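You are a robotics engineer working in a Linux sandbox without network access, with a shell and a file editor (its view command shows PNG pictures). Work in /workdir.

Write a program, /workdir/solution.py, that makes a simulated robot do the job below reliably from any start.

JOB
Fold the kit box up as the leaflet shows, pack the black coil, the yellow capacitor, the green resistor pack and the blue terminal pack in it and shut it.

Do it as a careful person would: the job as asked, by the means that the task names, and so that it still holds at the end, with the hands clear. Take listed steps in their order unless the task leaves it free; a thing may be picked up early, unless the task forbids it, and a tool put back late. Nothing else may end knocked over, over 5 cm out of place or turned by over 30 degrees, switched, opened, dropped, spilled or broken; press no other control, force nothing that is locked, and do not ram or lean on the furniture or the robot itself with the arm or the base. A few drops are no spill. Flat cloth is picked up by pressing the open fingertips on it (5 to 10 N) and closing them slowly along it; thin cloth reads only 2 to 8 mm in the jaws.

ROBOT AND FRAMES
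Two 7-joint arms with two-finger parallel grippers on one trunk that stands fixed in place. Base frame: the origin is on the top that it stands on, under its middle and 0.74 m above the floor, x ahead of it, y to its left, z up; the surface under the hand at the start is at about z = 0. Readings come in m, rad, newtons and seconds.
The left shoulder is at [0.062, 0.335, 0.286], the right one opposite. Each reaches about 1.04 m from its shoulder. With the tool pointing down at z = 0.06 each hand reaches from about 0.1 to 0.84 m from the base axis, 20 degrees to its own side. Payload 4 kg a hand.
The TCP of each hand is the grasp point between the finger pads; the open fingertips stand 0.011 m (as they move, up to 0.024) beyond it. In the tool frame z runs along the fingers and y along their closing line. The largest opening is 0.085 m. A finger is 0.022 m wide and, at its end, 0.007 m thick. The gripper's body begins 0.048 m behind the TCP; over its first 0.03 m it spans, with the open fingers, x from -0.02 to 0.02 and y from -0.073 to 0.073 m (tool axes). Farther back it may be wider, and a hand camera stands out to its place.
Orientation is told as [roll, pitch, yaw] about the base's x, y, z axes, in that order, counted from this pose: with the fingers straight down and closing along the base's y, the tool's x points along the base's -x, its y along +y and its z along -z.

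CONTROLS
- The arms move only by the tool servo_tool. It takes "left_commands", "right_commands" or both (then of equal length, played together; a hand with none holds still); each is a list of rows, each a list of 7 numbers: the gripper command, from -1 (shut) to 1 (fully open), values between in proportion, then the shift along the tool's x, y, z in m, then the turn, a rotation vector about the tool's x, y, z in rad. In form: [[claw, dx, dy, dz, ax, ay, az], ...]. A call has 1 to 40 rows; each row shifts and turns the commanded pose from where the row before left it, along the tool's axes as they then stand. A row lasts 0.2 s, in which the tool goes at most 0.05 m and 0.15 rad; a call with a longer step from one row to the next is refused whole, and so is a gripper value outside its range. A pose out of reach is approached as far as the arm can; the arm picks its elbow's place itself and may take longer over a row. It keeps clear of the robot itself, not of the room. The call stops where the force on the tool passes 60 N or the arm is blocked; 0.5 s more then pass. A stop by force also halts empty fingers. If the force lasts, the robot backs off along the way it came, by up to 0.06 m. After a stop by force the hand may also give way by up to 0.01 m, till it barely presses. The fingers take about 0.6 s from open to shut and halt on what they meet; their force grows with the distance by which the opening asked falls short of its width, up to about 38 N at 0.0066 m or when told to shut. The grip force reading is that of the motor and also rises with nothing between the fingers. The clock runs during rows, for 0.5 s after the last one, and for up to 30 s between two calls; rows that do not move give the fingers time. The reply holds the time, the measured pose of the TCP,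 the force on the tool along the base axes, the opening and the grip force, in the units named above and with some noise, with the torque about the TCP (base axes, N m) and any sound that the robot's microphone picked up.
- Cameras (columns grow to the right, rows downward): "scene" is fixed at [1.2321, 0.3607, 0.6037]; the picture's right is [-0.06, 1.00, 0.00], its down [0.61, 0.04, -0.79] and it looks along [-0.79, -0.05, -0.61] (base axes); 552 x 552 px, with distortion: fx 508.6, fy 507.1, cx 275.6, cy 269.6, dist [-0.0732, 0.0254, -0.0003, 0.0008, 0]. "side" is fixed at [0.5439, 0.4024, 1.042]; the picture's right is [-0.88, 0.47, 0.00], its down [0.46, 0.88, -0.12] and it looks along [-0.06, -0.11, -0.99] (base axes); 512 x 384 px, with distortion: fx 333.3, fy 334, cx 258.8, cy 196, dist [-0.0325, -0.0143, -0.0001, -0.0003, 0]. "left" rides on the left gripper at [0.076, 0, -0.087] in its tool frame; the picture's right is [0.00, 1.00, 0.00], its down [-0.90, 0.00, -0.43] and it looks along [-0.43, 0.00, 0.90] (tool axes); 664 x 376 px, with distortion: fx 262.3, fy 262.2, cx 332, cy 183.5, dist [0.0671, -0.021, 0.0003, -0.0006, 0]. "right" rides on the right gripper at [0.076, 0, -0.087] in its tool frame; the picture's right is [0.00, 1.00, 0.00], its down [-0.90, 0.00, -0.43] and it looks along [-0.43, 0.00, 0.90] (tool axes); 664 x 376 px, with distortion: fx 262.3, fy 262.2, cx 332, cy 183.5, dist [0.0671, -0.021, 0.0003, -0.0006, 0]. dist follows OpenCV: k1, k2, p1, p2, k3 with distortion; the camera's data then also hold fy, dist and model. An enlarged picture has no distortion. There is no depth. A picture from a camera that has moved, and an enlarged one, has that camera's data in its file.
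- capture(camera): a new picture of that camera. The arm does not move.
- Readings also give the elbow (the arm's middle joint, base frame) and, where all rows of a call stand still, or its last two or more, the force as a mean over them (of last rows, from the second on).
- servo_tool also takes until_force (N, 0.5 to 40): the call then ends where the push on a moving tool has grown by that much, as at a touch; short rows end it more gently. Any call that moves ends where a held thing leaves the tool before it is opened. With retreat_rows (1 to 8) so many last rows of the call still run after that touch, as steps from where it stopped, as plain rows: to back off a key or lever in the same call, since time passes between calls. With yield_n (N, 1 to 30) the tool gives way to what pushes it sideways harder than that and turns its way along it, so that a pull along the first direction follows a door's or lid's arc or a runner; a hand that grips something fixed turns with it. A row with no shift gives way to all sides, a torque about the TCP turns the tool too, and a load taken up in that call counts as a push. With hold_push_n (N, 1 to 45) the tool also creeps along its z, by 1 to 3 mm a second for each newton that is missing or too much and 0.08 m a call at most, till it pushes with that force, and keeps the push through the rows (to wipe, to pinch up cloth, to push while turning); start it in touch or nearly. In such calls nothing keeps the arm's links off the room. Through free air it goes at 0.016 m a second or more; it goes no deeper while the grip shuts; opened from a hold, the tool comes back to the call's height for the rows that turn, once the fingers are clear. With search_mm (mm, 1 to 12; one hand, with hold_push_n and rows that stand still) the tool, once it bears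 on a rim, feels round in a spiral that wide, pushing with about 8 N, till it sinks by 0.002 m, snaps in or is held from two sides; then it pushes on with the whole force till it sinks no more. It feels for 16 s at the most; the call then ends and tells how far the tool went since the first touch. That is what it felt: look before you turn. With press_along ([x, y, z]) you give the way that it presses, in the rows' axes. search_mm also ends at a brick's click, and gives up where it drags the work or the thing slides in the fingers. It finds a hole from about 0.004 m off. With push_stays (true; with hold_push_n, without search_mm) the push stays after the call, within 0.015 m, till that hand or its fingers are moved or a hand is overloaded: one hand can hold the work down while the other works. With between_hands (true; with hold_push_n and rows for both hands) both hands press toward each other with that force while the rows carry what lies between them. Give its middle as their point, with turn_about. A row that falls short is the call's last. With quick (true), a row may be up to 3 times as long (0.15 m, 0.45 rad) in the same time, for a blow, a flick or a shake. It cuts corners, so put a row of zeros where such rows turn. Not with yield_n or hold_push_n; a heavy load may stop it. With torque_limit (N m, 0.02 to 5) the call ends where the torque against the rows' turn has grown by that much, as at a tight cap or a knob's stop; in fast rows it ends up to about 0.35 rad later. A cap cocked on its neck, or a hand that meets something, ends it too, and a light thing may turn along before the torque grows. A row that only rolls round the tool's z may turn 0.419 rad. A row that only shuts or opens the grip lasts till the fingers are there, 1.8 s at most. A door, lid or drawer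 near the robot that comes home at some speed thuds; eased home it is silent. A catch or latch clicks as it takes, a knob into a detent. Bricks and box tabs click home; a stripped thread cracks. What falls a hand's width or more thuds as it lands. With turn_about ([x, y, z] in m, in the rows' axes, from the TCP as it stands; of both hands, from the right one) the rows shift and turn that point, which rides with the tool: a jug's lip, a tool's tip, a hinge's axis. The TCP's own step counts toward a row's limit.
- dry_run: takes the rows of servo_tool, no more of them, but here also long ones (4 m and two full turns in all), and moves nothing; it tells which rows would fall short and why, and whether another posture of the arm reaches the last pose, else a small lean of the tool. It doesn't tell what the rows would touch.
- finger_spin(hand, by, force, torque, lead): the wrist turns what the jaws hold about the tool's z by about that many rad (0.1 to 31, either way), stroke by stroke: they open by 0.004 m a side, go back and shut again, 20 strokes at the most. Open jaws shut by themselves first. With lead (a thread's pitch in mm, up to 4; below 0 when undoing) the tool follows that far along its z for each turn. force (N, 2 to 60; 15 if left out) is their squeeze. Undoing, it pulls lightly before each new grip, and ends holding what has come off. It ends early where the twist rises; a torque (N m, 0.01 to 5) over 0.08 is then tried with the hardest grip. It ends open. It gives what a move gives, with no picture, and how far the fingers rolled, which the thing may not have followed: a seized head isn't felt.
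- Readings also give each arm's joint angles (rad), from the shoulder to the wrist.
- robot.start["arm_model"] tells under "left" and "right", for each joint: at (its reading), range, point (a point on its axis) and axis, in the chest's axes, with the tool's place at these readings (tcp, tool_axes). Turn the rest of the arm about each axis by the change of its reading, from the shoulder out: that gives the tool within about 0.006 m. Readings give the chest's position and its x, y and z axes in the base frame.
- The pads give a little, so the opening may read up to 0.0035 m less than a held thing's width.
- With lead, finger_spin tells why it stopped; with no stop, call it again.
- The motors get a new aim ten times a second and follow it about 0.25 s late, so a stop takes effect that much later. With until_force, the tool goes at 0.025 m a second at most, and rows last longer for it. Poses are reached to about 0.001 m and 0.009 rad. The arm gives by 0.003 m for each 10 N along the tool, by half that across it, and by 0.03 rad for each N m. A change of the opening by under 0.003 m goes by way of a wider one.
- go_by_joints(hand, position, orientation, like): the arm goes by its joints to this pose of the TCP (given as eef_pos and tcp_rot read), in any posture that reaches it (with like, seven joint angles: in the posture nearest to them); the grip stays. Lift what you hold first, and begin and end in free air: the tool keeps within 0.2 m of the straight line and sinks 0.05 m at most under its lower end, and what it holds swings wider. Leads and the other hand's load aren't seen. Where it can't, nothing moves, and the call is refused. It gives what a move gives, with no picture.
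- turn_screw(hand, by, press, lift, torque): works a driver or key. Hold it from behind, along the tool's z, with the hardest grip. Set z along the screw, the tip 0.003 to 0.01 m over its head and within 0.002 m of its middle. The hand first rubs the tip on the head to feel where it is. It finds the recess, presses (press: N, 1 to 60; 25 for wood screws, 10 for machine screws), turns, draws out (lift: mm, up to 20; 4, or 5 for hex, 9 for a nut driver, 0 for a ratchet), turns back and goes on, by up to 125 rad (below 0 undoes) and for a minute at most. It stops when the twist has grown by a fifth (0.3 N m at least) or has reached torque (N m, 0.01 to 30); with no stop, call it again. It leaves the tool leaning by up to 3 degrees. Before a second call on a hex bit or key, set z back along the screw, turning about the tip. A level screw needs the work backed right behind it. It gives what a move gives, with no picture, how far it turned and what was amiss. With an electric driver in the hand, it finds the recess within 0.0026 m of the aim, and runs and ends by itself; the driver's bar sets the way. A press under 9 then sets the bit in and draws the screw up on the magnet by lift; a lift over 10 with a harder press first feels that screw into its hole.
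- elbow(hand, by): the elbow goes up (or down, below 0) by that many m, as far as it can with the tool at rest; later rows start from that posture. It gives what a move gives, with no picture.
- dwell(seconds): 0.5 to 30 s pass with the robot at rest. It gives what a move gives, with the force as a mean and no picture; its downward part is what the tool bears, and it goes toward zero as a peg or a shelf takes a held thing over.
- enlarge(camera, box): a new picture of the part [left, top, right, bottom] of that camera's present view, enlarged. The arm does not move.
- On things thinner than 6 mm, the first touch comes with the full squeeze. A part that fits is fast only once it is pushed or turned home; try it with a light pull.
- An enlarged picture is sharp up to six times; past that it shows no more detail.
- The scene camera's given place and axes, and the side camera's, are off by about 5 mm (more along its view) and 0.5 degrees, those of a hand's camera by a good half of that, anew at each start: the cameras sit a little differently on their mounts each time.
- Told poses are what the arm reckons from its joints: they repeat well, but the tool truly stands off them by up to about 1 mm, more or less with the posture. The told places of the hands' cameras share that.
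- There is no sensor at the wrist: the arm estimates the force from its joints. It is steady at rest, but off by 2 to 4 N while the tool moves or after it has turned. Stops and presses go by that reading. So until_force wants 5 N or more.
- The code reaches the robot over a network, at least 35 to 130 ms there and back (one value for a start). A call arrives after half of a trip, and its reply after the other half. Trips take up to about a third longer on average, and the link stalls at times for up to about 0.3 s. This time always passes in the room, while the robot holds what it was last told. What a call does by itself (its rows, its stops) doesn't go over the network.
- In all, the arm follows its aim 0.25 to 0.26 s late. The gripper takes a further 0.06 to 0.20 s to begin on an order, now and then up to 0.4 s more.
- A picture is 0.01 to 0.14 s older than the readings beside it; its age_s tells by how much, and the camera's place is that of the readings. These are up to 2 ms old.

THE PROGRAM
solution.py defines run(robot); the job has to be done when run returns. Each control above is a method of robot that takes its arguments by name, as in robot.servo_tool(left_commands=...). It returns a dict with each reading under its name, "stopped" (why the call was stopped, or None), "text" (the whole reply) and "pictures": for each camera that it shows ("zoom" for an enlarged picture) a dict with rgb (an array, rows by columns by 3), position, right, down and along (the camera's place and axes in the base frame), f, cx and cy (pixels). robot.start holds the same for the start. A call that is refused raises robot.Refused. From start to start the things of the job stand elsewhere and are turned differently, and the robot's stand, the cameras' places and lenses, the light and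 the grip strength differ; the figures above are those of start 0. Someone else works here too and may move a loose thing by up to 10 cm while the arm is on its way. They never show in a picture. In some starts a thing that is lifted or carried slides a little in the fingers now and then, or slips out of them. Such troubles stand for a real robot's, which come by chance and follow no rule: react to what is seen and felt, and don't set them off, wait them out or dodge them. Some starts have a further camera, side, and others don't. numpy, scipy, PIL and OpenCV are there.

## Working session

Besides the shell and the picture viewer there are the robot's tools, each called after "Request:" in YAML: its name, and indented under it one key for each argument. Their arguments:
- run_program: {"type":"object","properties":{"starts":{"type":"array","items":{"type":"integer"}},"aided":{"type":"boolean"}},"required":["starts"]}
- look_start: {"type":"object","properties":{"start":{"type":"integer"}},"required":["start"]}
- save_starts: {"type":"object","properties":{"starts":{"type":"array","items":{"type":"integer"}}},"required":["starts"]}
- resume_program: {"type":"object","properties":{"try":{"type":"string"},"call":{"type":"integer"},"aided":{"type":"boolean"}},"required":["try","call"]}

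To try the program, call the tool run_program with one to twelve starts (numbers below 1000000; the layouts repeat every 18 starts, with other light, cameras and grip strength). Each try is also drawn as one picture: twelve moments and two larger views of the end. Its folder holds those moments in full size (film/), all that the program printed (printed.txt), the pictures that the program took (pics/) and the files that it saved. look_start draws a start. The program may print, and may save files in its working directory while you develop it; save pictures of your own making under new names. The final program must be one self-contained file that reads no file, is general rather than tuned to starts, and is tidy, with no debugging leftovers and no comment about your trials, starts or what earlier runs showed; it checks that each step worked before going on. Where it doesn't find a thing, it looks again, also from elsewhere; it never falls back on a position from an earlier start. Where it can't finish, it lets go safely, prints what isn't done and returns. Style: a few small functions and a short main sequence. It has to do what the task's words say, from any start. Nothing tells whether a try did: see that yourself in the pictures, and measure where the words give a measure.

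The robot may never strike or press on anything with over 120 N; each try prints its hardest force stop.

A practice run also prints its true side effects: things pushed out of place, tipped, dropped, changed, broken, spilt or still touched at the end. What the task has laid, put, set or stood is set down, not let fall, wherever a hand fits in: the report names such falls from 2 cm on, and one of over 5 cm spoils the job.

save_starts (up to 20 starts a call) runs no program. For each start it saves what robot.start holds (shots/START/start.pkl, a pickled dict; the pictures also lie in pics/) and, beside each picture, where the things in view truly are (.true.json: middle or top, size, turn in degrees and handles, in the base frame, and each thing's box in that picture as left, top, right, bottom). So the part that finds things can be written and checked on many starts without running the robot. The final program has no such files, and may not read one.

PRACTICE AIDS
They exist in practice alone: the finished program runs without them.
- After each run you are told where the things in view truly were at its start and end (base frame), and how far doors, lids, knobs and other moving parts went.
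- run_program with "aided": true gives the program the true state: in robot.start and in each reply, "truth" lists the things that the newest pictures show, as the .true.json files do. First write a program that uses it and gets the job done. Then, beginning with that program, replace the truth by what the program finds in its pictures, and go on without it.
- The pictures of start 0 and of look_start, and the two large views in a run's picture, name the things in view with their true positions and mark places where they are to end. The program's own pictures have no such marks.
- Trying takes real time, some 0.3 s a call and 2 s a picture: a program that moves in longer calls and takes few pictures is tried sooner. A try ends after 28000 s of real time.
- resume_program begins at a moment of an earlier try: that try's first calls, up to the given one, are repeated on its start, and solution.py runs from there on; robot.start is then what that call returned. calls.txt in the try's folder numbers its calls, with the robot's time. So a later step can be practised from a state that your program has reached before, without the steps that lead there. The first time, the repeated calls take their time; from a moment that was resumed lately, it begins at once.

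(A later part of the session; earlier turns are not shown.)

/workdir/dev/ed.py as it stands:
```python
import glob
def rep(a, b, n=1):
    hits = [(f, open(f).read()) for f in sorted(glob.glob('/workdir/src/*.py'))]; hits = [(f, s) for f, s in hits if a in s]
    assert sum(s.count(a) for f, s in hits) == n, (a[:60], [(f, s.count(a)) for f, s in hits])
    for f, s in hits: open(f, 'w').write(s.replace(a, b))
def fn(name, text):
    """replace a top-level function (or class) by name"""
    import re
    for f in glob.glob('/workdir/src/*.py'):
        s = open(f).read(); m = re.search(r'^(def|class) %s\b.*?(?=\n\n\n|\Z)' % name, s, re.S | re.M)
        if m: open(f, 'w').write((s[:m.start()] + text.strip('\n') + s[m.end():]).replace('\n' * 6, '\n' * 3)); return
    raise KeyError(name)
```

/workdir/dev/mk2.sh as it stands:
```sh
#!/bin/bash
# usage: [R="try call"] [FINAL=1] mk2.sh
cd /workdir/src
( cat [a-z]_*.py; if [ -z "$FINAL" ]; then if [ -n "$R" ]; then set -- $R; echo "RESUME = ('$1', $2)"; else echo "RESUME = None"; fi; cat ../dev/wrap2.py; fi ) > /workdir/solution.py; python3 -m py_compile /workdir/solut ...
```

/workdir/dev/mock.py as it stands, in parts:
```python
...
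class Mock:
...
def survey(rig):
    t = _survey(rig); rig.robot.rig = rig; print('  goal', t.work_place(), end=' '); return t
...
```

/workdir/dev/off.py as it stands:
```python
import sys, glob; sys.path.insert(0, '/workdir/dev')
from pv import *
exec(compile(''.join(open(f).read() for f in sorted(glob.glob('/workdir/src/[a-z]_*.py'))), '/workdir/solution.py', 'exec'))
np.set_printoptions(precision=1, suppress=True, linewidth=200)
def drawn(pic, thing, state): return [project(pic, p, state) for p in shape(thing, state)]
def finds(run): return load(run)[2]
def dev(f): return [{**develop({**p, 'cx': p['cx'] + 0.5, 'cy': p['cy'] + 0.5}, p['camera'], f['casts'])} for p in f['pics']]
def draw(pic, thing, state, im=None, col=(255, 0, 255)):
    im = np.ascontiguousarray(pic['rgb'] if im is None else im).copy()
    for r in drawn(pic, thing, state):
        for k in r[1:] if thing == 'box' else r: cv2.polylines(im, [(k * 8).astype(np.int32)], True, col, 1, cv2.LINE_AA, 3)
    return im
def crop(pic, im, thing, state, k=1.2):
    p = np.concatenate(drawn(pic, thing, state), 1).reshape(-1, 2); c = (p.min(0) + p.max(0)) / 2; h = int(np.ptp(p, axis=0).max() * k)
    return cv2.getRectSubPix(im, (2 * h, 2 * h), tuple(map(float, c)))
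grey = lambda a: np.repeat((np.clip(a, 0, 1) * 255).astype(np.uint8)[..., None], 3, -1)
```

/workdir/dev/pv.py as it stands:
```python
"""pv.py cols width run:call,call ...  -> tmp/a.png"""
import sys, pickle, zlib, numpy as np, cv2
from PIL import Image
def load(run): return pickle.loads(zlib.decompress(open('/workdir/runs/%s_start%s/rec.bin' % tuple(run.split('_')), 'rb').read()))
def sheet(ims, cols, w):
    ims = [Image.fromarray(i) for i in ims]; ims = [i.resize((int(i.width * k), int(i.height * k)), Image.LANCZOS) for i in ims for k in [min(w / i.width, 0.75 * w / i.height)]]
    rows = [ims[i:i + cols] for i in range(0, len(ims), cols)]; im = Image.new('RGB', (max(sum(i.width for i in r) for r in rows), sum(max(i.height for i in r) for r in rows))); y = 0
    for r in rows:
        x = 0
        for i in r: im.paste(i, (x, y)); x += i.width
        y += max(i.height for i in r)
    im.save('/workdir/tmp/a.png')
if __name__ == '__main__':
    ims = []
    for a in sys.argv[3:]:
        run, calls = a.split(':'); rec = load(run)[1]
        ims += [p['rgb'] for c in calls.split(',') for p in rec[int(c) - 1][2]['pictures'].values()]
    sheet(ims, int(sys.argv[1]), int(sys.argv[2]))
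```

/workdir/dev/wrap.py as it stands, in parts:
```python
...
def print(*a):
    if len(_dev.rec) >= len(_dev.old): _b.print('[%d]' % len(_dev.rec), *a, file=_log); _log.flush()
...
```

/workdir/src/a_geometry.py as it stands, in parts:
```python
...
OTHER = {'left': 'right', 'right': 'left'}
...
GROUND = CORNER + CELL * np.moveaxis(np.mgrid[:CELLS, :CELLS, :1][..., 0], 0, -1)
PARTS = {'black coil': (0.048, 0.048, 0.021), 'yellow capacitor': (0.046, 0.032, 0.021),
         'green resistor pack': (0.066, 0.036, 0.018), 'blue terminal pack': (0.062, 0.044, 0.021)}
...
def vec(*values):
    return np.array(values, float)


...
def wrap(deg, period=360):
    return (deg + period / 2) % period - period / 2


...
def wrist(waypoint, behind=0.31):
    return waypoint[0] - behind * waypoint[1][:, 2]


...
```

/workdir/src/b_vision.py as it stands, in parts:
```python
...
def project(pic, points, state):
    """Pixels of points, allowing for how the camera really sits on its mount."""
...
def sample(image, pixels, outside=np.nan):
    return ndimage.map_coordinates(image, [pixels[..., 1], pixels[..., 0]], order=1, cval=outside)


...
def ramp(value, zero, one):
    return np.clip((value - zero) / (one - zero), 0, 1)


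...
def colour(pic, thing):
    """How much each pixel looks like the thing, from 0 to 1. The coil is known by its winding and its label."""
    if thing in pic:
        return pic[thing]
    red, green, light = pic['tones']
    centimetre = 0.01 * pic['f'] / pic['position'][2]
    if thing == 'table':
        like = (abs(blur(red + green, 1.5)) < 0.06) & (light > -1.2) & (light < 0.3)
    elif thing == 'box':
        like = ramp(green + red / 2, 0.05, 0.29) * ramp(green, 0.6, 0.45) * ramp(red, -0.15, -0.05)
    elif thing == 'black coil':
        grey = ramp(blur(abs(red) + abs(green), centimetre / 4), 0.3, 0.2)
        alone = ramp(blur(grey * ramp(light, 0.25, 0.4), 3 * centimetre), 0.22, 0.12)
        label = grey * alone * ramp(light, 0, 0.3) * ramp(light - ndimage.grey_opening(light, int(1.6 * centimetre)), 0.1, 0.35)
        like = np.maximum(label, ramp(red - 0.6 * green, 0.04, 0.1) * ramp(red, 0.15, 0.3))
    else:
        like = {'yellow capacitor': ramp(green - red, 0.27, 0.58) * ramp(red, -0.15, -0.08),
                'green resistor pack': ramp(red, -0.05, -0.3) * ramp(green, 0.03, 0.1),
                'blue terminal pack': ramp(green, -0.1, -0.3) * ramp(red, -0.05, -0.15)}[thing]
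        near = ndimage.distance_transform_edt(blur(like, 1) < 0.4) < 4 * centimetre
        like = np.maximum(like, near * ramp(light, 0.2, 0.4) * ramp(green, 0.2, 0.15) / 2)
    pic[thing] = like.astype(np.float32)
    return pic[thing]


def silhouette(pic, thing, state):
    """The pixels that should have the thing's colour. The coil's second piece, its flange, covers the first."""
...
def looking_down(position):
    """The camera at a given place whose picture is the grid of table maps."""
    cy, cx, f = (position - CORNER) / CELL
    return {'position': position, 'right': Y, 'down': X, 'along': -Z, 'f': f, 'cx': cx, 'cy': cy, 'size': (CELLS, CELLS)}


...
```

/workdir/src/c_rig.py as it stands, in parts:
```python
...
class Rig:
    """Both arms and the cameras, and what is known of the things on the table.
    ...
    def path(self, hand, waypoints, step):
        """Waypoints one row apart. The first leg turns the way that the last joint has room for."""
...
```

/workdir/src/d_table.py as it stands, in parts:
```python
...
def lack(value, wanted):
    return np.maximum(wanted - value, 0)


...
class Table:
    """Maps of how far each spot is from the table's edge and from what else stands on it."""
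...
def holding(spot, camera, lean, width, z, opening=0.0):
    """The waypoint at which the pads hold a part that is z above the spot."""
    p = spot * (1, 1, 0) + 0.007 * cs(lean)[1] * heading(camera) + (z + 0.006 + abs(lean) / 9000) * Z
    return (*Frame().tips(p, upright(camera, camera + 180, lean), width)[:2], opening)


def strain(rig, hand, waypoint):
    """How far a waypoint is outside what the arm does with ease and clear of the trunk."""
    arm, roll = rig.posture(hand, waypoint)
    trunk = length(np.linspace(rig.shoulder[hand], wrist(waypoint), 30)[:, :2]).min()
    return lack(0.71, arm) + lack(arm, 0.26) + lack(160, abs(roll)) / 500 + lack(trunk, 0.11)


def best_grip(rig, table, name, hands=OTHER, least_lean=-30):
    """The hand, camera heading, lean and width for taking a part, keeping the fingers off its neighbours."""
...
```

```bash
cd /workdir; sed -n 1,26p dev/mock.py; cat > tmp/g.py <<'E'
import sys; sys.path.insert(0,'/workdir/dev'); sys.argv=sys.argv[:1]
from mock import *
m=Mock(14); rig=Rig(m); table=survey(rig); print(rig.shoulder)
for name in PARTS:
    st=rig.state[name]; print(name,st, best_grip(rig,table,name))
name='yellow capacitor'; st=rig.state[name]
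for hand in OTHER:
  for c in range(0,360,90):
    print(hand,round(wrap(st[2]+c)),[(l,round(strain(rig,hand,holding(st,st[2]+c,l,0.03,0))*1000)) for l in (-25,0,15,25,35,45)])
E
python3 tmp/g.py
```

```text
"""Offline dry run: perfect arms, flat-shaded pictures; the world follows the program's own expectations."""
import sys, glob, pickle, json, time
exec(compile(''.join(open(f).read() for f in sorted(glob.glob('/workdir/src/[a-z]_*.py'))), '/workdir/solution.py', 'exec'))
np.set_printoptions(precision=3, suppress=True, linewidth=200)
class Mock:
    class Refused(Exception): pass
    def __init__(s, n):
        s.start = pickle.load(open(f'/workdir/shots/{n}/start.pkl', 'rb')); T = {}; s.n = n; s.t = 0; s.calls = s.pics = 0; s.rig = None; s.warn = {}; s.trace = []
        for f in glob.glob(f'/workdir/shots/{n}/pics/*.true.json'):
            for t in json.load(open(f))['things']: T[t['name']] = t
        s.T = T; s.true = {**dict.fromkeys([*PANELS, 'pitch'], 0.0), 'box': vec(*T['kit box']['centre'][:2], wrap(T['kit box']['yaw'] - 90)), **{p: vec(*T[p]['centre'][:2], T[p]['yaw']) for p in PARTS}}
        s.p = {h: vec(*s.start[h + '_eef_pos']) for h in OTHER}; s.R = {h: Rotation.from_euler('xyz', s.start[h + '_tcp_rot']).as_matrix() @ FINGERS_DOWN for h in OTHER}
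        s.op = dict.fromkeys(OTHER, 0.085); s.q = {h: vec(*s.start[h + '_joint angles']) for h in OTHER}; s.pts = {h: s.fk(h, s.q[h])[2] for h in OTHER}
    def fk(s, h, q):
        m = s.start['arm_model'][h]; R = np.eye(3); t = vec(*s.start['chest position']); pts = []; axs = []
        for a, p, d in zip(np.array(m['axis']), np.array(m['point']), q - np.array(m['at'])):
            pts.append(R @ p + t); axs.append(R @ a); J = cv2.Rodrigues(a / length(a) * d)[0]; t = t + R @ (p - J @ p); R = R @ J
        return R @ m['tcp'] + t, R @ np.array(m['tool_axes']).T, np.array(pts), np.array(axs)
    def ik(s, h, n=6):
        q = s.q[h]
        for i in range(n):
            P, Q, pts, axs = s.fk(h, q); e = np.r_[s.p[h] - P, cv2.Rodrigues(s.R[h] @ Q.T)[0].ravel()]
            if abs(e).max() < 5e-4: break
            J = np.r_[np.cross(axs, P - pts).T, axs.T]; J[:, 2] = 0
            d = J.T @ np.linalg.solve(J @ J.T + 1e-4 * np.eye(6), e); q += d * min(1, 0.3 / max(abs(d).max(), 1e-9))
        s.pts[h] = pts; return length(e[:3])
  goal [  0.3    0.01 -36.  ] {'left': array([0.064, 0.333, 0.286]), 'right': array([ 0.059, -0.335,  0.286])}
black coil [  0.198  -0.272 137.333] ('right', np.float64(257.3330291545911), 25, 0.048)
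yellow capacitor [ 0.037 -0.221  2.045] ('right', np.float64(2.0450309545566423), 45, 0.032)
green resistor pack [  0.289  -0.271 126.526] ('right', np.float64(126.52617224981287), 15, 0.036)
blue terminal pack [  0.052  -0.141 155.598] ('right', np.float64(335.5983951050972), 25, 0.044)
left 2 [(-25, 0), (0, 62), (15, 103), (25, 77), (35, 51), (45, 29)]
left 92 [(-25, 98), (0, 92), (15, 90), (25, 89), (35, 120), (45, 163)]
left -178 [(-25, 77), (0, 62), (15, 12), (25, 0), (35, 0), (45, 0)]
left -88 [(-25, 57), (0, 62), (15, 67), (25, 71), (35, 76), (45, 80)]
right 2 [(-25, 92), (0, 132), (15, 100), (25, 64), (35, 24), (45, 0)]
right 92 [(-25, 26), (0, 132), (15, 203), (25, 221), (35, 197), (45, 159)]
right -178 [(-25, 64), (0, 132), (15, 120), (25, 92), (35, 55), (45, 15)]
right -88 [(-25, 221), (0, 154), (15, 84), (25, 58), (35, 98), (45, 114)]
```

```bash
cd /workdir/src; PYTHONPATH=../dev python3 - <<'E'
from ed import *
rep(" + lack(trunk, 0.11)\n"," + lack(trunk, 0.11) + lack(wrist(waypoint)[0], 0.08)\n")
rep("with ease and clear of the trunk","with ease, ahead of the trunk and clear of it")
E
cd ..; dev/mk2.sh; python3 dev/mock.py 14
```

```text
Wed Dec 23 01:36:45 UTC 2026
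14  goal [  0.3    0.01 -36.  ] black r -102>-104/25 [ 0.33  -0.405] green r 126>112/15 [ 0.285 -0.51 ] blue  r 65>67/-15 [ 0.33 -0.3 ] slid [  0.239   0.076 -82.335] blue  r -23>-29/0 [ 0.21  -0.585] slid [  0.23   -0.067 -78.534] slid [  0.3    0.01 -36.  ] black r -14>-79/0 [0.306 0.073] yello r -177>154/35 [ 0.33 -0.24] yello r -26>-79/0 [ 0.332 -0.035] green r -68>11/0 [0.278 0.012] blue  r -50>11/0 [0.377 0.031] 
    531 s, 161 calls, 138 pics, cpu 29; take right j4 143, take right j7 184, carry right j4 149, carry right j7 177, take right pole overlap -4, carry right pole overlap -4, slide left j4 142, slide hands overlap -6, hover hands overlap 0, pinned right j7 212, hook right j7 181, bend_side right j7 181, hover right j7 220, hook right j4 141
```

Request:
run_program:
  starts: [14,46]
  aided: true

```text
start 14: the program ran to its end; ended at 594 s after 322 calls; force stops 0; side effects: none; picture: runs/043_start14/film.png
truly, at the start (base frame, m): kit box middle [0.225, 0.102, 0.002], turned -4.0 degrees; black coil middle [0.195, -0.278, 0.011], turned 140.0 degrees; kit box inside top [0.225, 0.104, 0.003], turned -4.0 degrees; yellow capacitor middle [0.032, -0.225, 0.011], turned -175.0 degrees; green resistor pack middle [0.287, -0.277, 0.009], turned -53.0 degrees; blue terminal pack middle [0.049, -0.144, 0.011], turned -24.0 degrees; kit box right front ear middle [0.329, -0.023, 0.002], turned to -0.0 degrees (shut 90.0, open 0.0); kit box right side middle [0.337, 0.094, 0.002], turned to 0.0 degrees (shut 90.0, open 0.0); kit box front wall middle [0.217, -0.015, 0.002], turned to -0.0 degrees (shut 90.0, open 0.0); kit box wall top middle [0.215, -0.044, 0.002], turned to -0.0 degrees (shut 90.0, open 0.0); kit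 box inner wall middle [0.213, -0.072, 0.002], turned to 0.0 degrees (shut 90.0, open 0.0); kit box right back ear middle [0.344, 0.211, 0.002], turned to 0.0 degrees (shut 90.0, open 0.0); kit box back wall middle [0.233, 0.219, 0.002], turned to -0.0 degrees (shut 90.0, open 0.0); kit box left front ear middle [0.105, -0.008, 0.002], turned to -0.0 degrees (shut 90.0, open 0.0); kit box left side middle [0.113, 0.109, 0.002], turned to 0.0 degrees (shut 90.0, open 0.0); kit box right lid wing middle [0.342, 0.327, 0.002], turned to 0.0 degrees (shut 90.0, open 0.0)
truly, at the end (base frame, m): kit box middle [0.225, 0.102, 0.002], turned -4.0 degrees; black coil middle [0.361, 0.51, 0.011], turned 132.0 degrees; kit box inside top [0.225, 0.104, 0.003], turned -4.0 degrees; yellow capacitor middle [0.032, -0.225, 0.011], turned -175.0 degrees; green resistor pack middle [0.33, -0.211, 0.009], turned -51.0 degrees; blue terminal pack middle [0.049, -0.144, 0.011], turned -24.0 degrees; kit box right back ear middle [0.344, 0.211, 0.002], turned to -0.0 degrees (shut 90.0, open 0.0); kit box right front ear middle [0.329, -0.023, 0.002], turned to 0.0 degrees (shut 90.0, open 0.0); kit box front wall middle [0.217, -0.015, 0.002], turned to -0.0 degrees (shut 90.0, open 0.0); kit box wall top middle [0.215, -0.044, 0.002], turned to 0.1 degrees (shut 90.0, open 0.0); kit box right lid wing middle [0.342, 0.327, 0.002], turned to 0.0 degrees (shut 90.0, open 0.0); kit box right side middle [0.337, 0.094, 0.002], turned to 0.0 degrees (shut 90.0, open 0.0); kit box inner wall middle [0.213, -0.072, 0.002], turned to -0.0 degrees (shut 90.0, open 0.0); kit box back wall middle [0.233, 0.219, 0.002], turned to 0.0 degrees (shut 90.0, open 0.0); kit box lid middle [0.24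, 0.331, 0.002], turned to 0.0 degrees (shut 90.0, open 0.0); kit box left front ear middle [0.105, -0.008, 0.002], turned to 0.0 degrees (shut 90.0, open 0.0)
truly, parts that move: kit box right front ear turns from 90 (shut) to 0 (open) degrees: -0 at the start, -0 to -0 on the way, 0 at the end; kit box right side turns from 90 (shut) to 0 (open) degrees: 0 at the start, 0 to 0 on the way, 0 at the end; kit box front wall turns from 90 (shut) to 0 (open) degrees: -0 at the start, -0 to -0 on the way, -0 at the end; kit box wall top turns from 90 (shut) to 0 (open) degrees: -0 at the start, -0 to 0.1 on the way, 0.1 at the end; kit box inner wall turns from 90 (shut) to 0 (open) degrees: 0 at the start, 0 to 0 on the way, -0 at the end; kit box right back ear turns from 90 (shut) to 0 (open) degrees: 0 at the start, 0 to 0 on the way, -0 at the end; kit box back wall turns from 90 (shut) to 0 (open) degrees: -0 at the start, -0 to -0 on the way, 0 at the end; kit box left front ear turns from 90 (shut) to 0 (open) degrees: -0 at the start, -0 to -0 on the way, 0 at the end
Stopped: there is no room to work on the box. Not done: raise the left side, raise the right side, turn the left ears in, turn the right ears in, lock the front wall, crease the lid, pack the parts, shut the box.

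start 46: the program ran to its end; ended at 570 s after 322 calls; force stops 0; side effects: none; picture: runs/043_start46/film.png
truly, at the start (base frame, m): kit box middle [0.361, 0.112, 0.002], turned -72.0 degrees; black coil middle [0.572, 0.338, 0.011], turned 161.0 degrees; kit box inside top [0.362, 0.112, 0.003], turned -72.0 degrees; yellow capacitor middle [0.795, 0.232, 0.011], turned -164.0 degrees; green resistor pack middle [0.812, 0.023, 0.009], turned 164.0 degrees; blue terminal pack middle [0.712, 0.323, 0.011], turned 0.0 degrees; leaflet middle [0.419, -0.223, 0.133], turned 173.0 degrees; kit box right side middle [0.395, 0.005, 0.002], turned to 0.0 degrees (shut 90.0, open 0.0); kit box right back ear middle [0.506, 0.042, 0.002], turned to 0.0 degrees (shut 90.0, open 0.0); kit box right front ear middle [0.284, -0.031, 0.002], turned to -0.0 degrees (shut 90.0, open 0.0); kit box left lid wing middle [0.55, 0.281, 0.002], turned to 0.0 degrees (shut 90.0, open 0.0); kit box back wall middle [0.472, 0.148, 0.002], turned to -0.0 degrees (shut 90.0, open 0.0); kit box right lid wing middle [0.613, 0.087, 0.002], turned to 0.0 degrees (shut 90.0, open 0.0); kit box left back ear middle [0.437, 0.254, 0.002], turned to 0.0 degrees (shut 90.0, open 0.0); kit box front wall middle [0.249, 0.075, 0.002], turned to -0.0 degrees (shut 90.0, open 0.0); kit box wall top middle [0.222, 0.066, 0.002], turned to -0.0 degrees (shut 90.0, open 0.0)
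truly, at the end (base frame, m): kit box middle [0.466, 0.161, 0.002], turned 90.0 degrees; black coil middle [0.427, 0.2, 0.014], turned 117.0 degrees; kit box inside top [0.464, 0.161, 0.003], turned 90.0 degrees; yellow capacitor middle [0.506, 0.12, 0.014], turned 135.0 degrees; green resistor pack middle [0.431, 0.128, 0.012], turned -136.0 degrees; blue terminal pack middle [0.501, 0.196, 0.014], turned 44.0 degrees; kit box right lid wing middle [0.464, 0.244, 0.032], turned to 87.8 degrees (shut 90.0, open 0.0); kit box left lid wing middle [0.462, 0.079, 0.032], turned to 87.8 degrees (shut 90.0, open 0.0); kit box right side middle [0.467, 0.248, 0.027], turned to 89.2 degrees (shut 90.0, open 0.0); kit box left side middle [0.465, 0.074, 0.027], turned to 89.2 degrees (shut 90.0, open 0.0); kit box lid middle [0.46, 0.161, 0.052], turned to 91.6 degrees (shut 90.0, open 0.0); kit box left back ear middle [0.377, 0.104, 0.027], turned to 90.0 degrees (shut 90.0, open 0.0); kit box right back ear middle [0.378, 0.22, 0.027], turned to 90.0 degrees (shut 90.0, open 0.0); kit box right front ear middle [0.555, 0.218, 0.027], turned to 89.6 degrees (shut 90.0, open 0.0); kit box left front ear middle [0.554, 0.103, 0.027], turned to 89.6 degrees (shut 90.0, open 0.0); kit box wall top middle [0.554, 0.161, 0.053], turned to 81.1 degrees (shut 90.0, open 0.0)
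truly, parts that move: kit box right side turns from 90 (shut) to 0 (open) degrees: 0 at the start, -0.1 to 90 on the way, 89.2 at the end; kit box right back ear turns from 90 (shut) to 0 (open) degrees: 0 at the start, -12 to 90.1 on the way, 90 at the end; kit box right front ear turns from 90 (shut) to 0 (open) degrees: -0 at the start, -12 to 112.1 on the way, 89.6 at the end; kit box left lid wing turns from 90 (shut) to 0 (open) degrees: 0 at the start, 0 to 104.7 on the way, 87.8 at the end; kit box back wall turns from 90 (shut) to 0 (open) degrees: -0 at the start, -7 to 90.5 on the way, 88.5 at the end; kit box right lid wing turns from 90 (shut) to 0 (open) degrees: 0 at the start, -0.3 to 112 on the way, 87.8 at the end; kit box left back ear turns from 90 (shut) to 0 (open) degrees: 0 at the start, -10.9 to 90 on the way, 90 at the end; kit box front wall turns from 90 (shut) to 0 (open) degrees: -0 at the start, -0.1 to 91.3 on the way, 89.5 at the end
pack was broken off: the green resistor pack slipped out
pack was broken off: the blue terminal pack slipped out
```

```bash
cd /workdir; grep -E "take|carry|set_down|let_go" runs/043_start46/log.txt | sed -n 22,60p | cut -c1-140; echo;  grep -vE "hover|see box|rise|look_round" runs/043_start14/log.txt | head -44 | cut -c1-150; grep -m3 "see box" runs/043_start14/log.txt
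```

```text
[210] 389s take:15 L36 F2,-2,2 R85 F2,-1,-1 | 
[211] 391s carry:9 L36 F1,-1,0 R85 F1,-2,-1 | green(692,89,42 y159 t0)
[212] 394s set_down:2 L36 F0,-0,-0 R85 F-0,0,0 | green(691,90,10 y159 t0)
[213] 396s set_down:3 L44 F2,-1,-0 R85 F-1,0,1 | 
[222] 408s take:5 L58 F-0,1,1 R85 F0,1,1 | 
[225] 412s take:15 L36 F0,0,0 R85 F0,2,2 | 
[226] 415s carry:9 L0 F-1,2,-0 R85 F-2,1,2 HELD | green(596,106,9 y-178 t0)
[227] 416s carry:9 L0 F-2,1,-0 R85 F-1,2,1 | 
[245] 443s take:5 L58 F-1,1,0 R85 F0,2,1 | 
[248] 447s take:15 L36 F-2,-0,-1 R85 F0,2,1 | 
[249] 450s carry:9 L36 F-1,1,0 R85 F0,2,0 | green(423,128,84 y-136 t0)
[252] 454s set_down:2 L36 F-0,-1,2 R85 F0,-0,0 | green(422,129,12 y-136 t0)
[253] 456s set_down:3 L44 F-0,1,0 R85 F0,-0,-0 | 
[262] 468s take:5 L66 F-0,2,1 R85 F-1,1,1 | 
[265] 472s take:15 L44 F1,2,0 R85 F-0,-0,1 | 
[266] 475s carry:9 L0 F2,0,-1 R85 F-0,-1,1 HELD | blue(621,59,11 y-24 t0)
[267] 477s carry:9 L0 F2,-0,0 R85 F0,-0,1 | 
[285] 502s take:5 L66 F1,-0,-1 R85 F-2,0,0 | 
[288] 506s take:15 L44 F0,0,0 R85 F-2,-0,0 | 
[289] 509s carry:9 L44 F-0,0,-1 R85 F-1,-0,0 | blue(492,195,86 y44 t0)
[292] 513s set_down:2 L44 F1,0,0 R85 F1,-0,-0 | blue(492,195,14 y43 t0)
[293] 515s set_down:3 L52 F1,-1,-1 R85 F1,-0,-0 | 

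[12]    see black [0 0 0 0 0; 0 56 0 0 0] err -1.5 0.5 0.0 
[12]    see yello [0 0 0 0 0; 0 32 45 0 0] err 3.8 -5.6 3.2 
[12]    see green [0 0 0 0 0; 0 40 81 0 0] err 1.7 -0.2 1.6 
[12]    see blue [0 0 0 0 0; 60 64 76 66 76] err 0.2 -2.4 -0.8 
[17]    see black [0; 12] err -1.5 0.5 0.0 LOST
[17]    see yello [0; 0] err 3.8 -5.6 3.2 LOST
[17]    see green [0; 0] err 1.7 -0.2 1.6 LOST
[17]    see blue [77] err 0.0 -1.5 -1.2 
[18] 38s take:5 L85 F-5,1,8 R70 F-2,2,-2 | 
[20]    see black [0 3; 0 0] err -1.5 0.5 0.0 LOST
[29]    see black [57 32 35 68 68] err -0.4 1.4 -0.0 
[30] 65s take:5 L85 F-5,2,6 R70 F-0,2,0 | 
[32]    see black [0 19; 0 0] err -0.4 1.4 -0.0 LOST
[41]    see black [45 32 36 75 59] err -1.2 0.4 0.0 
[42] 92s take:5 L85 F-7,2,5 R70 F-0,1,-1 | 
[44]    see black [0 0; 0 0] err -1.2 0.4 0.0 LOST
[53]    see black [55 26 38 70 56] err -1.0 0.8 0.0 
[54] 120s take:5 L85 F-7,4,6 R70 F-1,2,-0 | 
[56]    see black [0 0; 0 0] err -1.0 0.8 0.0 LOST
[65]    see black [53 31 34 69 69] err -1.1 0.8 -0.0 
[71]    see black [0; 28] err -1.1 0.8 -0.0 LOST
[71]    see yello [47; 54] err 2.9 -6.4 -4.0 
[71]    see green [0; 0] err 1.7 -0.2 1.6 LOST
[71]    see blue [79] err 0.3 -0.7 0.1 
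[72] 149s take:5 L85 F-6,2,6 R70 F0,1,-3 | 
[74]    see black [0 36; 0 41] err -1.1 0.8 -0.0 LOST
[83]    see black [46 29 35 73 67] err -0.3 0.9 0.0 
[84] 178s take:5 L85 F-6,3,5 R70 F-1,2,-1 | 
[86]    see black [0 19; 0 0] err -0.3 0.9 0.0 LOST
[95]    see black [59 37 30 66 55] err -1.0 0.3 0.0 
[96] 206s take:5 L85 F-6,3,7 R70 F-0,2,-0 | 
[98]    see black [0 15; 0 0] err -1.0 0.3 0.0 LOST
[107]    see black [46 32 34 68 54] err -1.0 0.5 0.0 
[108] 233s take:5 L85 F-5,3,5 R70 F-0,1,-1 | 
[110]    see black [0 21; 0 0] err -1.0 0.5 0.0 LOST
[119]    see black [56 41 39 72 68] err -0.7 1.2 0.0 
[125]    see black [0; 39] err -0.7 1.2 0.0 LOST
[125]    see yello [60] err 2.7 -6.4 -3.5 
[125]    see green [0; 0] err 1.7 -0.2 1.6 LOST
[125]    see blue [78] err 0.3 -0.7 0.2 
[126] 262s take:5 L85 F-6,4,6 R70 F1,1,-2 | 
[128]    see black [0 41; 0 40] err -0.7 1.2 0.0 LOST
[137]    see black [51 28 29 76 53] err -1.0 0.3 -0.0 
[138] 291s take:5 L85 F-6,1,7 R70 F0,1,-2 | 
[1]    see box [19; 93] err -4.5 -1.8 0.2  
[11]    see box [91 88 87 88 97] err -0.6 -1.9 0.2  
[12]    see box [91 90 90 87 97 96] err -0.5 -2.1 0.3  
```

```bash
cd /workdir; cat > tmp/c5.py <<'E'
import sys; sys.path.insert(0,'/workdir/dev')
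from off import *
ims=[]; th=sys.argv[2]; th=[n for n in ['box',*PARTS] if n.startswith(th)][0]
FF=[f for f in finds(sys.argv[1]) if f['thing']==th]
for a in sys.argv[3:]:
    n,i=map(int,a.split(':')); f=[f for f in FF if f['n']==n][0]; p=dev(f)[i]
    st={**f['now'],th:f['T'][th][:3]}
    ims.append(np.hstack([cv2.resize(p['rgb'],(400,260)),cv2.resize(draw(p,th,st,grey(colour(p,th))),(400,260))]))
ims+=[ims[0]*0]*(len(ims)%2)
cv2.imwrite('tmp/a.png',np.vstack([np.hstack(ims[i:i+2]) for i in range(0,len(ims),2)])[...,::-1])
E
python3 tmp/c5.py 043_14 black 20:1 20:0 17:0 128:1 12:1 12:2; grep -E "carry|set_down|slide" runs/043_start14/log.txt | cut -c1-200
```

```text
[184] 384s carry:9 L85 F-7,1,5 R48 F-1,2,-3 | black(228,-16,43 y134 t0)
[185] 386s set_down:2 L85 F0,1,0 R48 F-0,-3,5 | black(227,-16,13 y134 t0)
[186] 390s set_down:3 L85 F1,2,0 R56 F-0,-0,0 | 
[197] 414s carry:9 L48 F1,0,-1 R85 F2,0,-0 | black(362,509,46 y133 t1)
[198] 417s set_down:2 L48 F1,4,-1 R85 F-0,-1,0 | black(360,510,13 y133 t1)
[199] 419s set_down:3 L56 F0,1,0 R85 F0,-0,-0 | 
[210] 440s carry:9 L85 F0,2,0 R36 F-2,1,-0 | green(332,-211,42 y-50 t0)
[211] 442s set_down:2 L85 F-0,-0,1 R36 F1,-1,1 | green(332,-211,10 y-50 t0)
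[212] 445s set_down:3 L85 F0,-0,0 R45 F1,-1,-1 | 
[223] 462s carry:9 L85 F0,-0,0 R36 F0,-2,-1 | green(331,-210,41 y-49 t0)
[224] 464s set_down:2 L85 F0,0,0 R36 F1,1,-0 | green(330,-210,9 y-49 t0)
[225] 466s set_down:3 L85 F-0,0,0 R44 F1,0,0 | 
[236] 479s carry:9 L85 F-1,0,-2 R36 F1,1,0 | green(331,-210,41 y-50 t0)
[237] 481s set_down:2 L85 F-0,-0,0 R36 F1,-1,2 | green(330,-211,9 y-50 t0)
[238] 484s set_down:3 L85 F0,-0,0 R45 F1,-0,-0 | 
[249] 496s carry:9 L85 F1,-1,2 R36 F1,-0,-2 | green(330,-211,41 y-50 t0)
[250] 498s set_down:2 L85 F0,0,0 R36 F0,-0,2 | green(329,-211,9 y-50 t0)
[251] 501s set_down:3 L85 F-1,1,0 R45 F1,-1,1 | 
[262] 514s carry:9 L85 F-0,-1,-0 R36 F-0,0,0 | green(331,-210,41 y-50 t0)
[263] 516s set_down:2 L85 F-0,0,0 R36 F-1,-0,2 | green(330,-210,9 y-50 t0)
[264] 518s set_down:3 L85 F-1,1,0 R44 F-0,-1,-0 | 
[275] 531s carry:9 L85 F-0,2,-1 R36 F-0,0,0 | green(330,-211,41 y-50 t0)
[276] 533s set_down:2 L85 F0,-0,0 R36 F1,-1,2 | green(330,-211,9 y-50 t0)
[277] 536s set_down:3 L85 F-0,-0,1 R45 F-2,-1,2 | 
[288] 548s carry:9 L85 F0,-2,2 R36 F-1,-1,1 | green(331,-211,41 y-51 t0)
[289] 550s set_down:2 L85 F-0,1,-0 R36 F0,1,0 | green(330,-211,9 y-51 t0)
[290] 554s set_down:3 L85 F-0,1,-0 R45 F1,1,-1 | 
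[301] 566s carry:9 L85 F1,2,-1 R36 F0,1,-2 | green(331,-211,42 y-50 t0)
[302] 568s set_down:2 L85 F-0,0,0 R36 F-0,-1,-0 | green(330,-211,10 y-50 t0)
[303] 571s set_down:3 L85 F-1,0,-0 R45 F1,-0,-1 | 
[314] 584s carry:9 L85 F-1,-1,-2 R36 F0,1,-1 | green(331,-211,41 y-50 t0)
[315] 586s set_down:2 L85 F0,1,0 R36 F1,-1,3 | green(330,-211,9 y-50 t0)
[316] 588s set_down:3 L85 F0,0,1 R45 F-1,-1,1 | 
```

View /workdir/tmp/a.png

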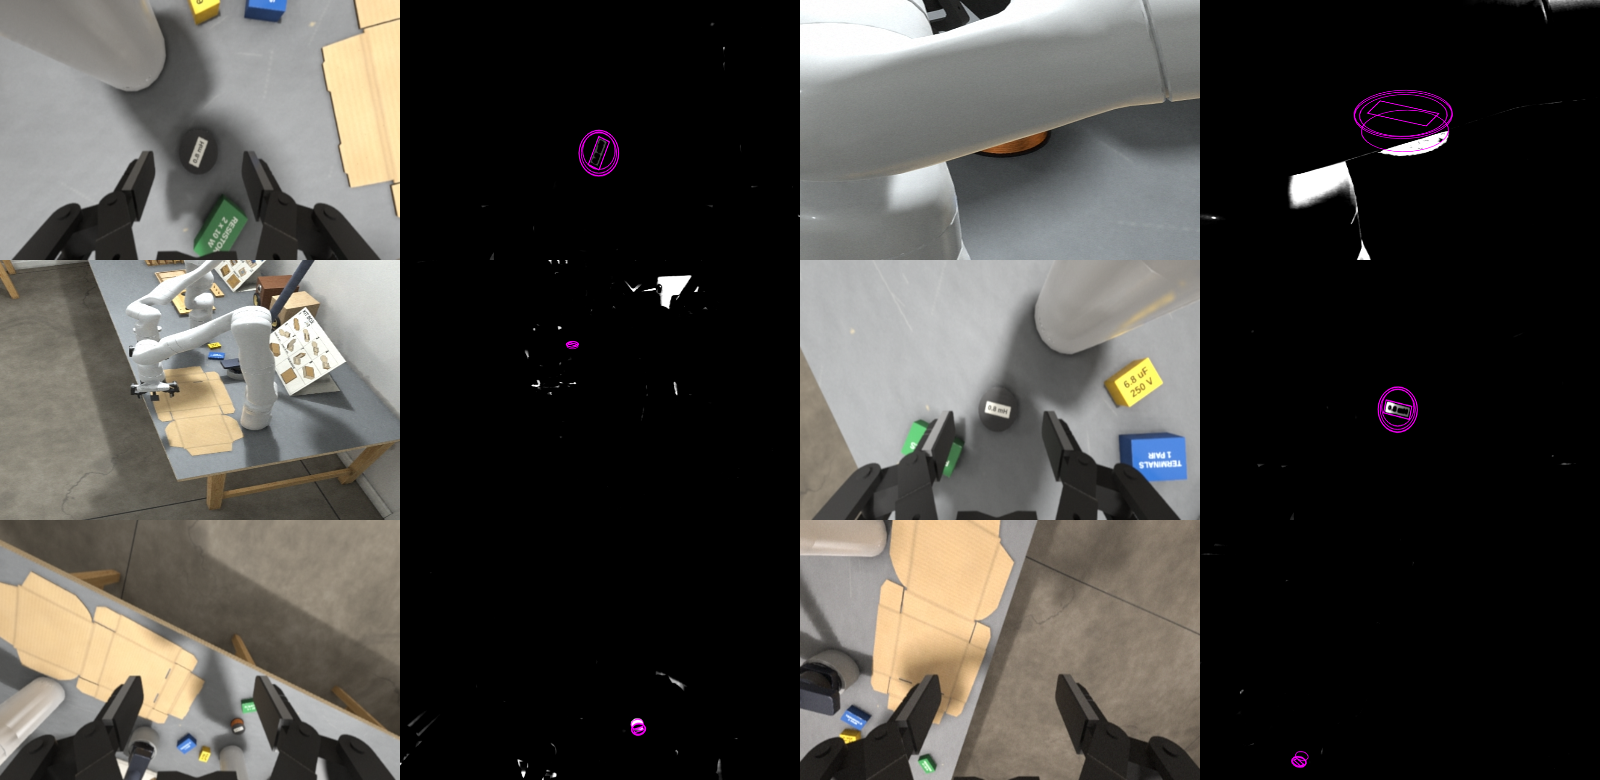

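```bash
cd /workdir/src; PYTHONPATH=../dev python3 - <<'E'
from ed import *
rep('''        label = grey * alone * ramp(light, 0, 0.3) * ramp(light - ndimage.grey_opening(light, int(1.6 * centimetre)), 0.1, 0.35)
''','''        spot = light - ndimage.grey_opening(light, int(1.6 * centimetre))
        label = grey * alone * ramp(spot, 0.1, 0.35) * ramp(light + spot / 2, 0.05, 0.4)
''')
E
cd ..; sed -i "s/^RUNS=\[/RUNS=['043_14','040_36','040_47',/" tmp/c6.py; python3 tmp/c6.py black; cat > tmp/c7.py <<'E'
import sys; sys.path.insert(0,'/workdir/dev')
from off import *
import off, types
f=[f for f in finds(sys.argv[1]) if f['thing']=='blue terminal pack' and f['who'] in ('survey','run','<listcomp>')][-1]
st={**f['now'],**{n:f['T'][n][:3] for n in PARTS}}
rig=types.SimpleNamespace(state=st,shoulder={'left':vec(.062,.335,.286),'right':vec(.062,-.335,.286)})
P=dev(f); t=Table(rig,P); print(len(P),t.goal)
im=np.dstack([(t.maps['edge']>0)*120,(t.maps['things']>0)*120,silhouette(looking_down(100*Z),'box',st)*200]).astype(np.uint8)
ims=[im]+[np.dstack([sample(p['rgb'][...,k]*(1-0.6*p['hidden']),project(p,GROUND,st),0) for k in range(3)]).astype(np.uint8) for p in P[-5:]]
cv2.imwrite('tmp/a.png',np.hstack(ims)[...,::-1])
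E
python3 tmp/c7.py 043_14
```

```text
black  5 30 share min 0.81 med 0.86 | err med 1.3 max 5.6 | yaw max 0 | fp max 0.51 []
black  2 50 share min 0.62 med 0.83 | err med 1.9 max 4.1 | yaw max 0 | fp max 0.46 []
black  3 13 share min 0.81 med 0.87 | err med 1.9 max 4.5 | yaw max 0 | fp max 0.44 []
black  1 16 share min 0.26 med 0.85 | err med 2.4 max 337.5 | yaw max 0 | fp max 0.48 ['14:17 0.26 e338 y0']
5 [  0.3   0.  -36. ]
```

View /workdir/tmp/a.png

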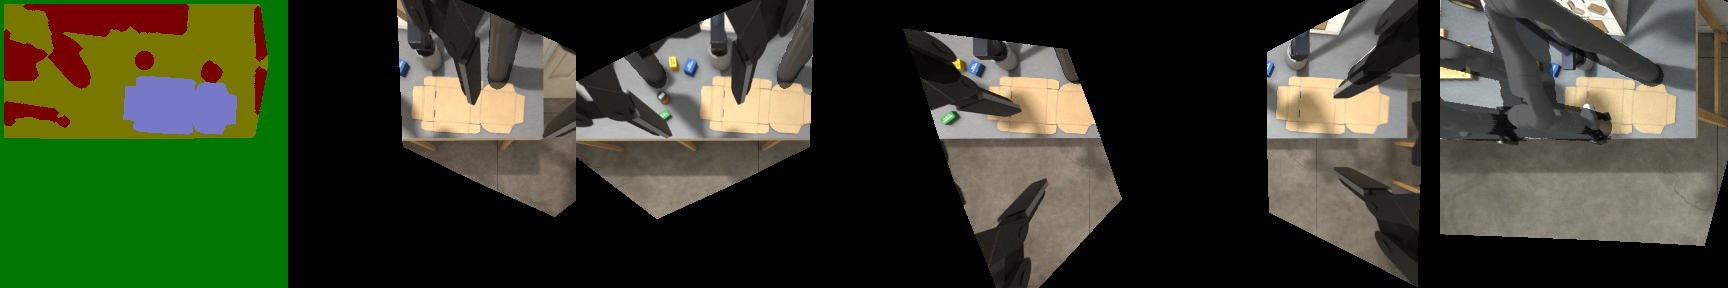

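```bash
cd /workdir; ls; ls src dev keep; wc -l src/*.py; cat dev/mk2.sh
```

```text
__pycache__
dev
keep
pics
runs
shots
solution.py
src
start0
tmp
dev:
base.py
drift.py
e1.py
e2.py
e3.py
e4.py
e5.py
e6.py
ed.py
last.sh
mk.sh
mk2.sh
mock.py
off.py
pv.py
rec.py
s25.py
s68.py
vis.py
wrap.py
wrap2.py

keep:
base.py
e1.py
e2.py
e3.py
e4.py
e5.py
rec.py
s25.py
s68.py
src037
src038
src040
vis.py
wrap.py

src:
a_geometry.py
b_vision.py
c_rig.py
d_table.py
e_fold.py
z_main.py
  162 src/a_geometry.py
  164 src/b_vision.py
  220 src/c_rig.py
  241 src/d_table.py
  273 src/e_fold.py
   59 src/z_main.py
 1119 total
#!/bin/bash
# usage: [R="try call"] [FINAL=1] mk2.sh
cd /workdir/src
( cat [a-z]_*.py; if [ -z "$FINAL" ]; then if [ -n "$R" ]; then set -- $R; echo "RESUME = ('$1', $2)"; else echo "RESUME = None"; fi; cat ../dev/wrap2.py; fi ) > /workdir/solution.py; python3 -m py_compile /workdir/solution.py; date
```

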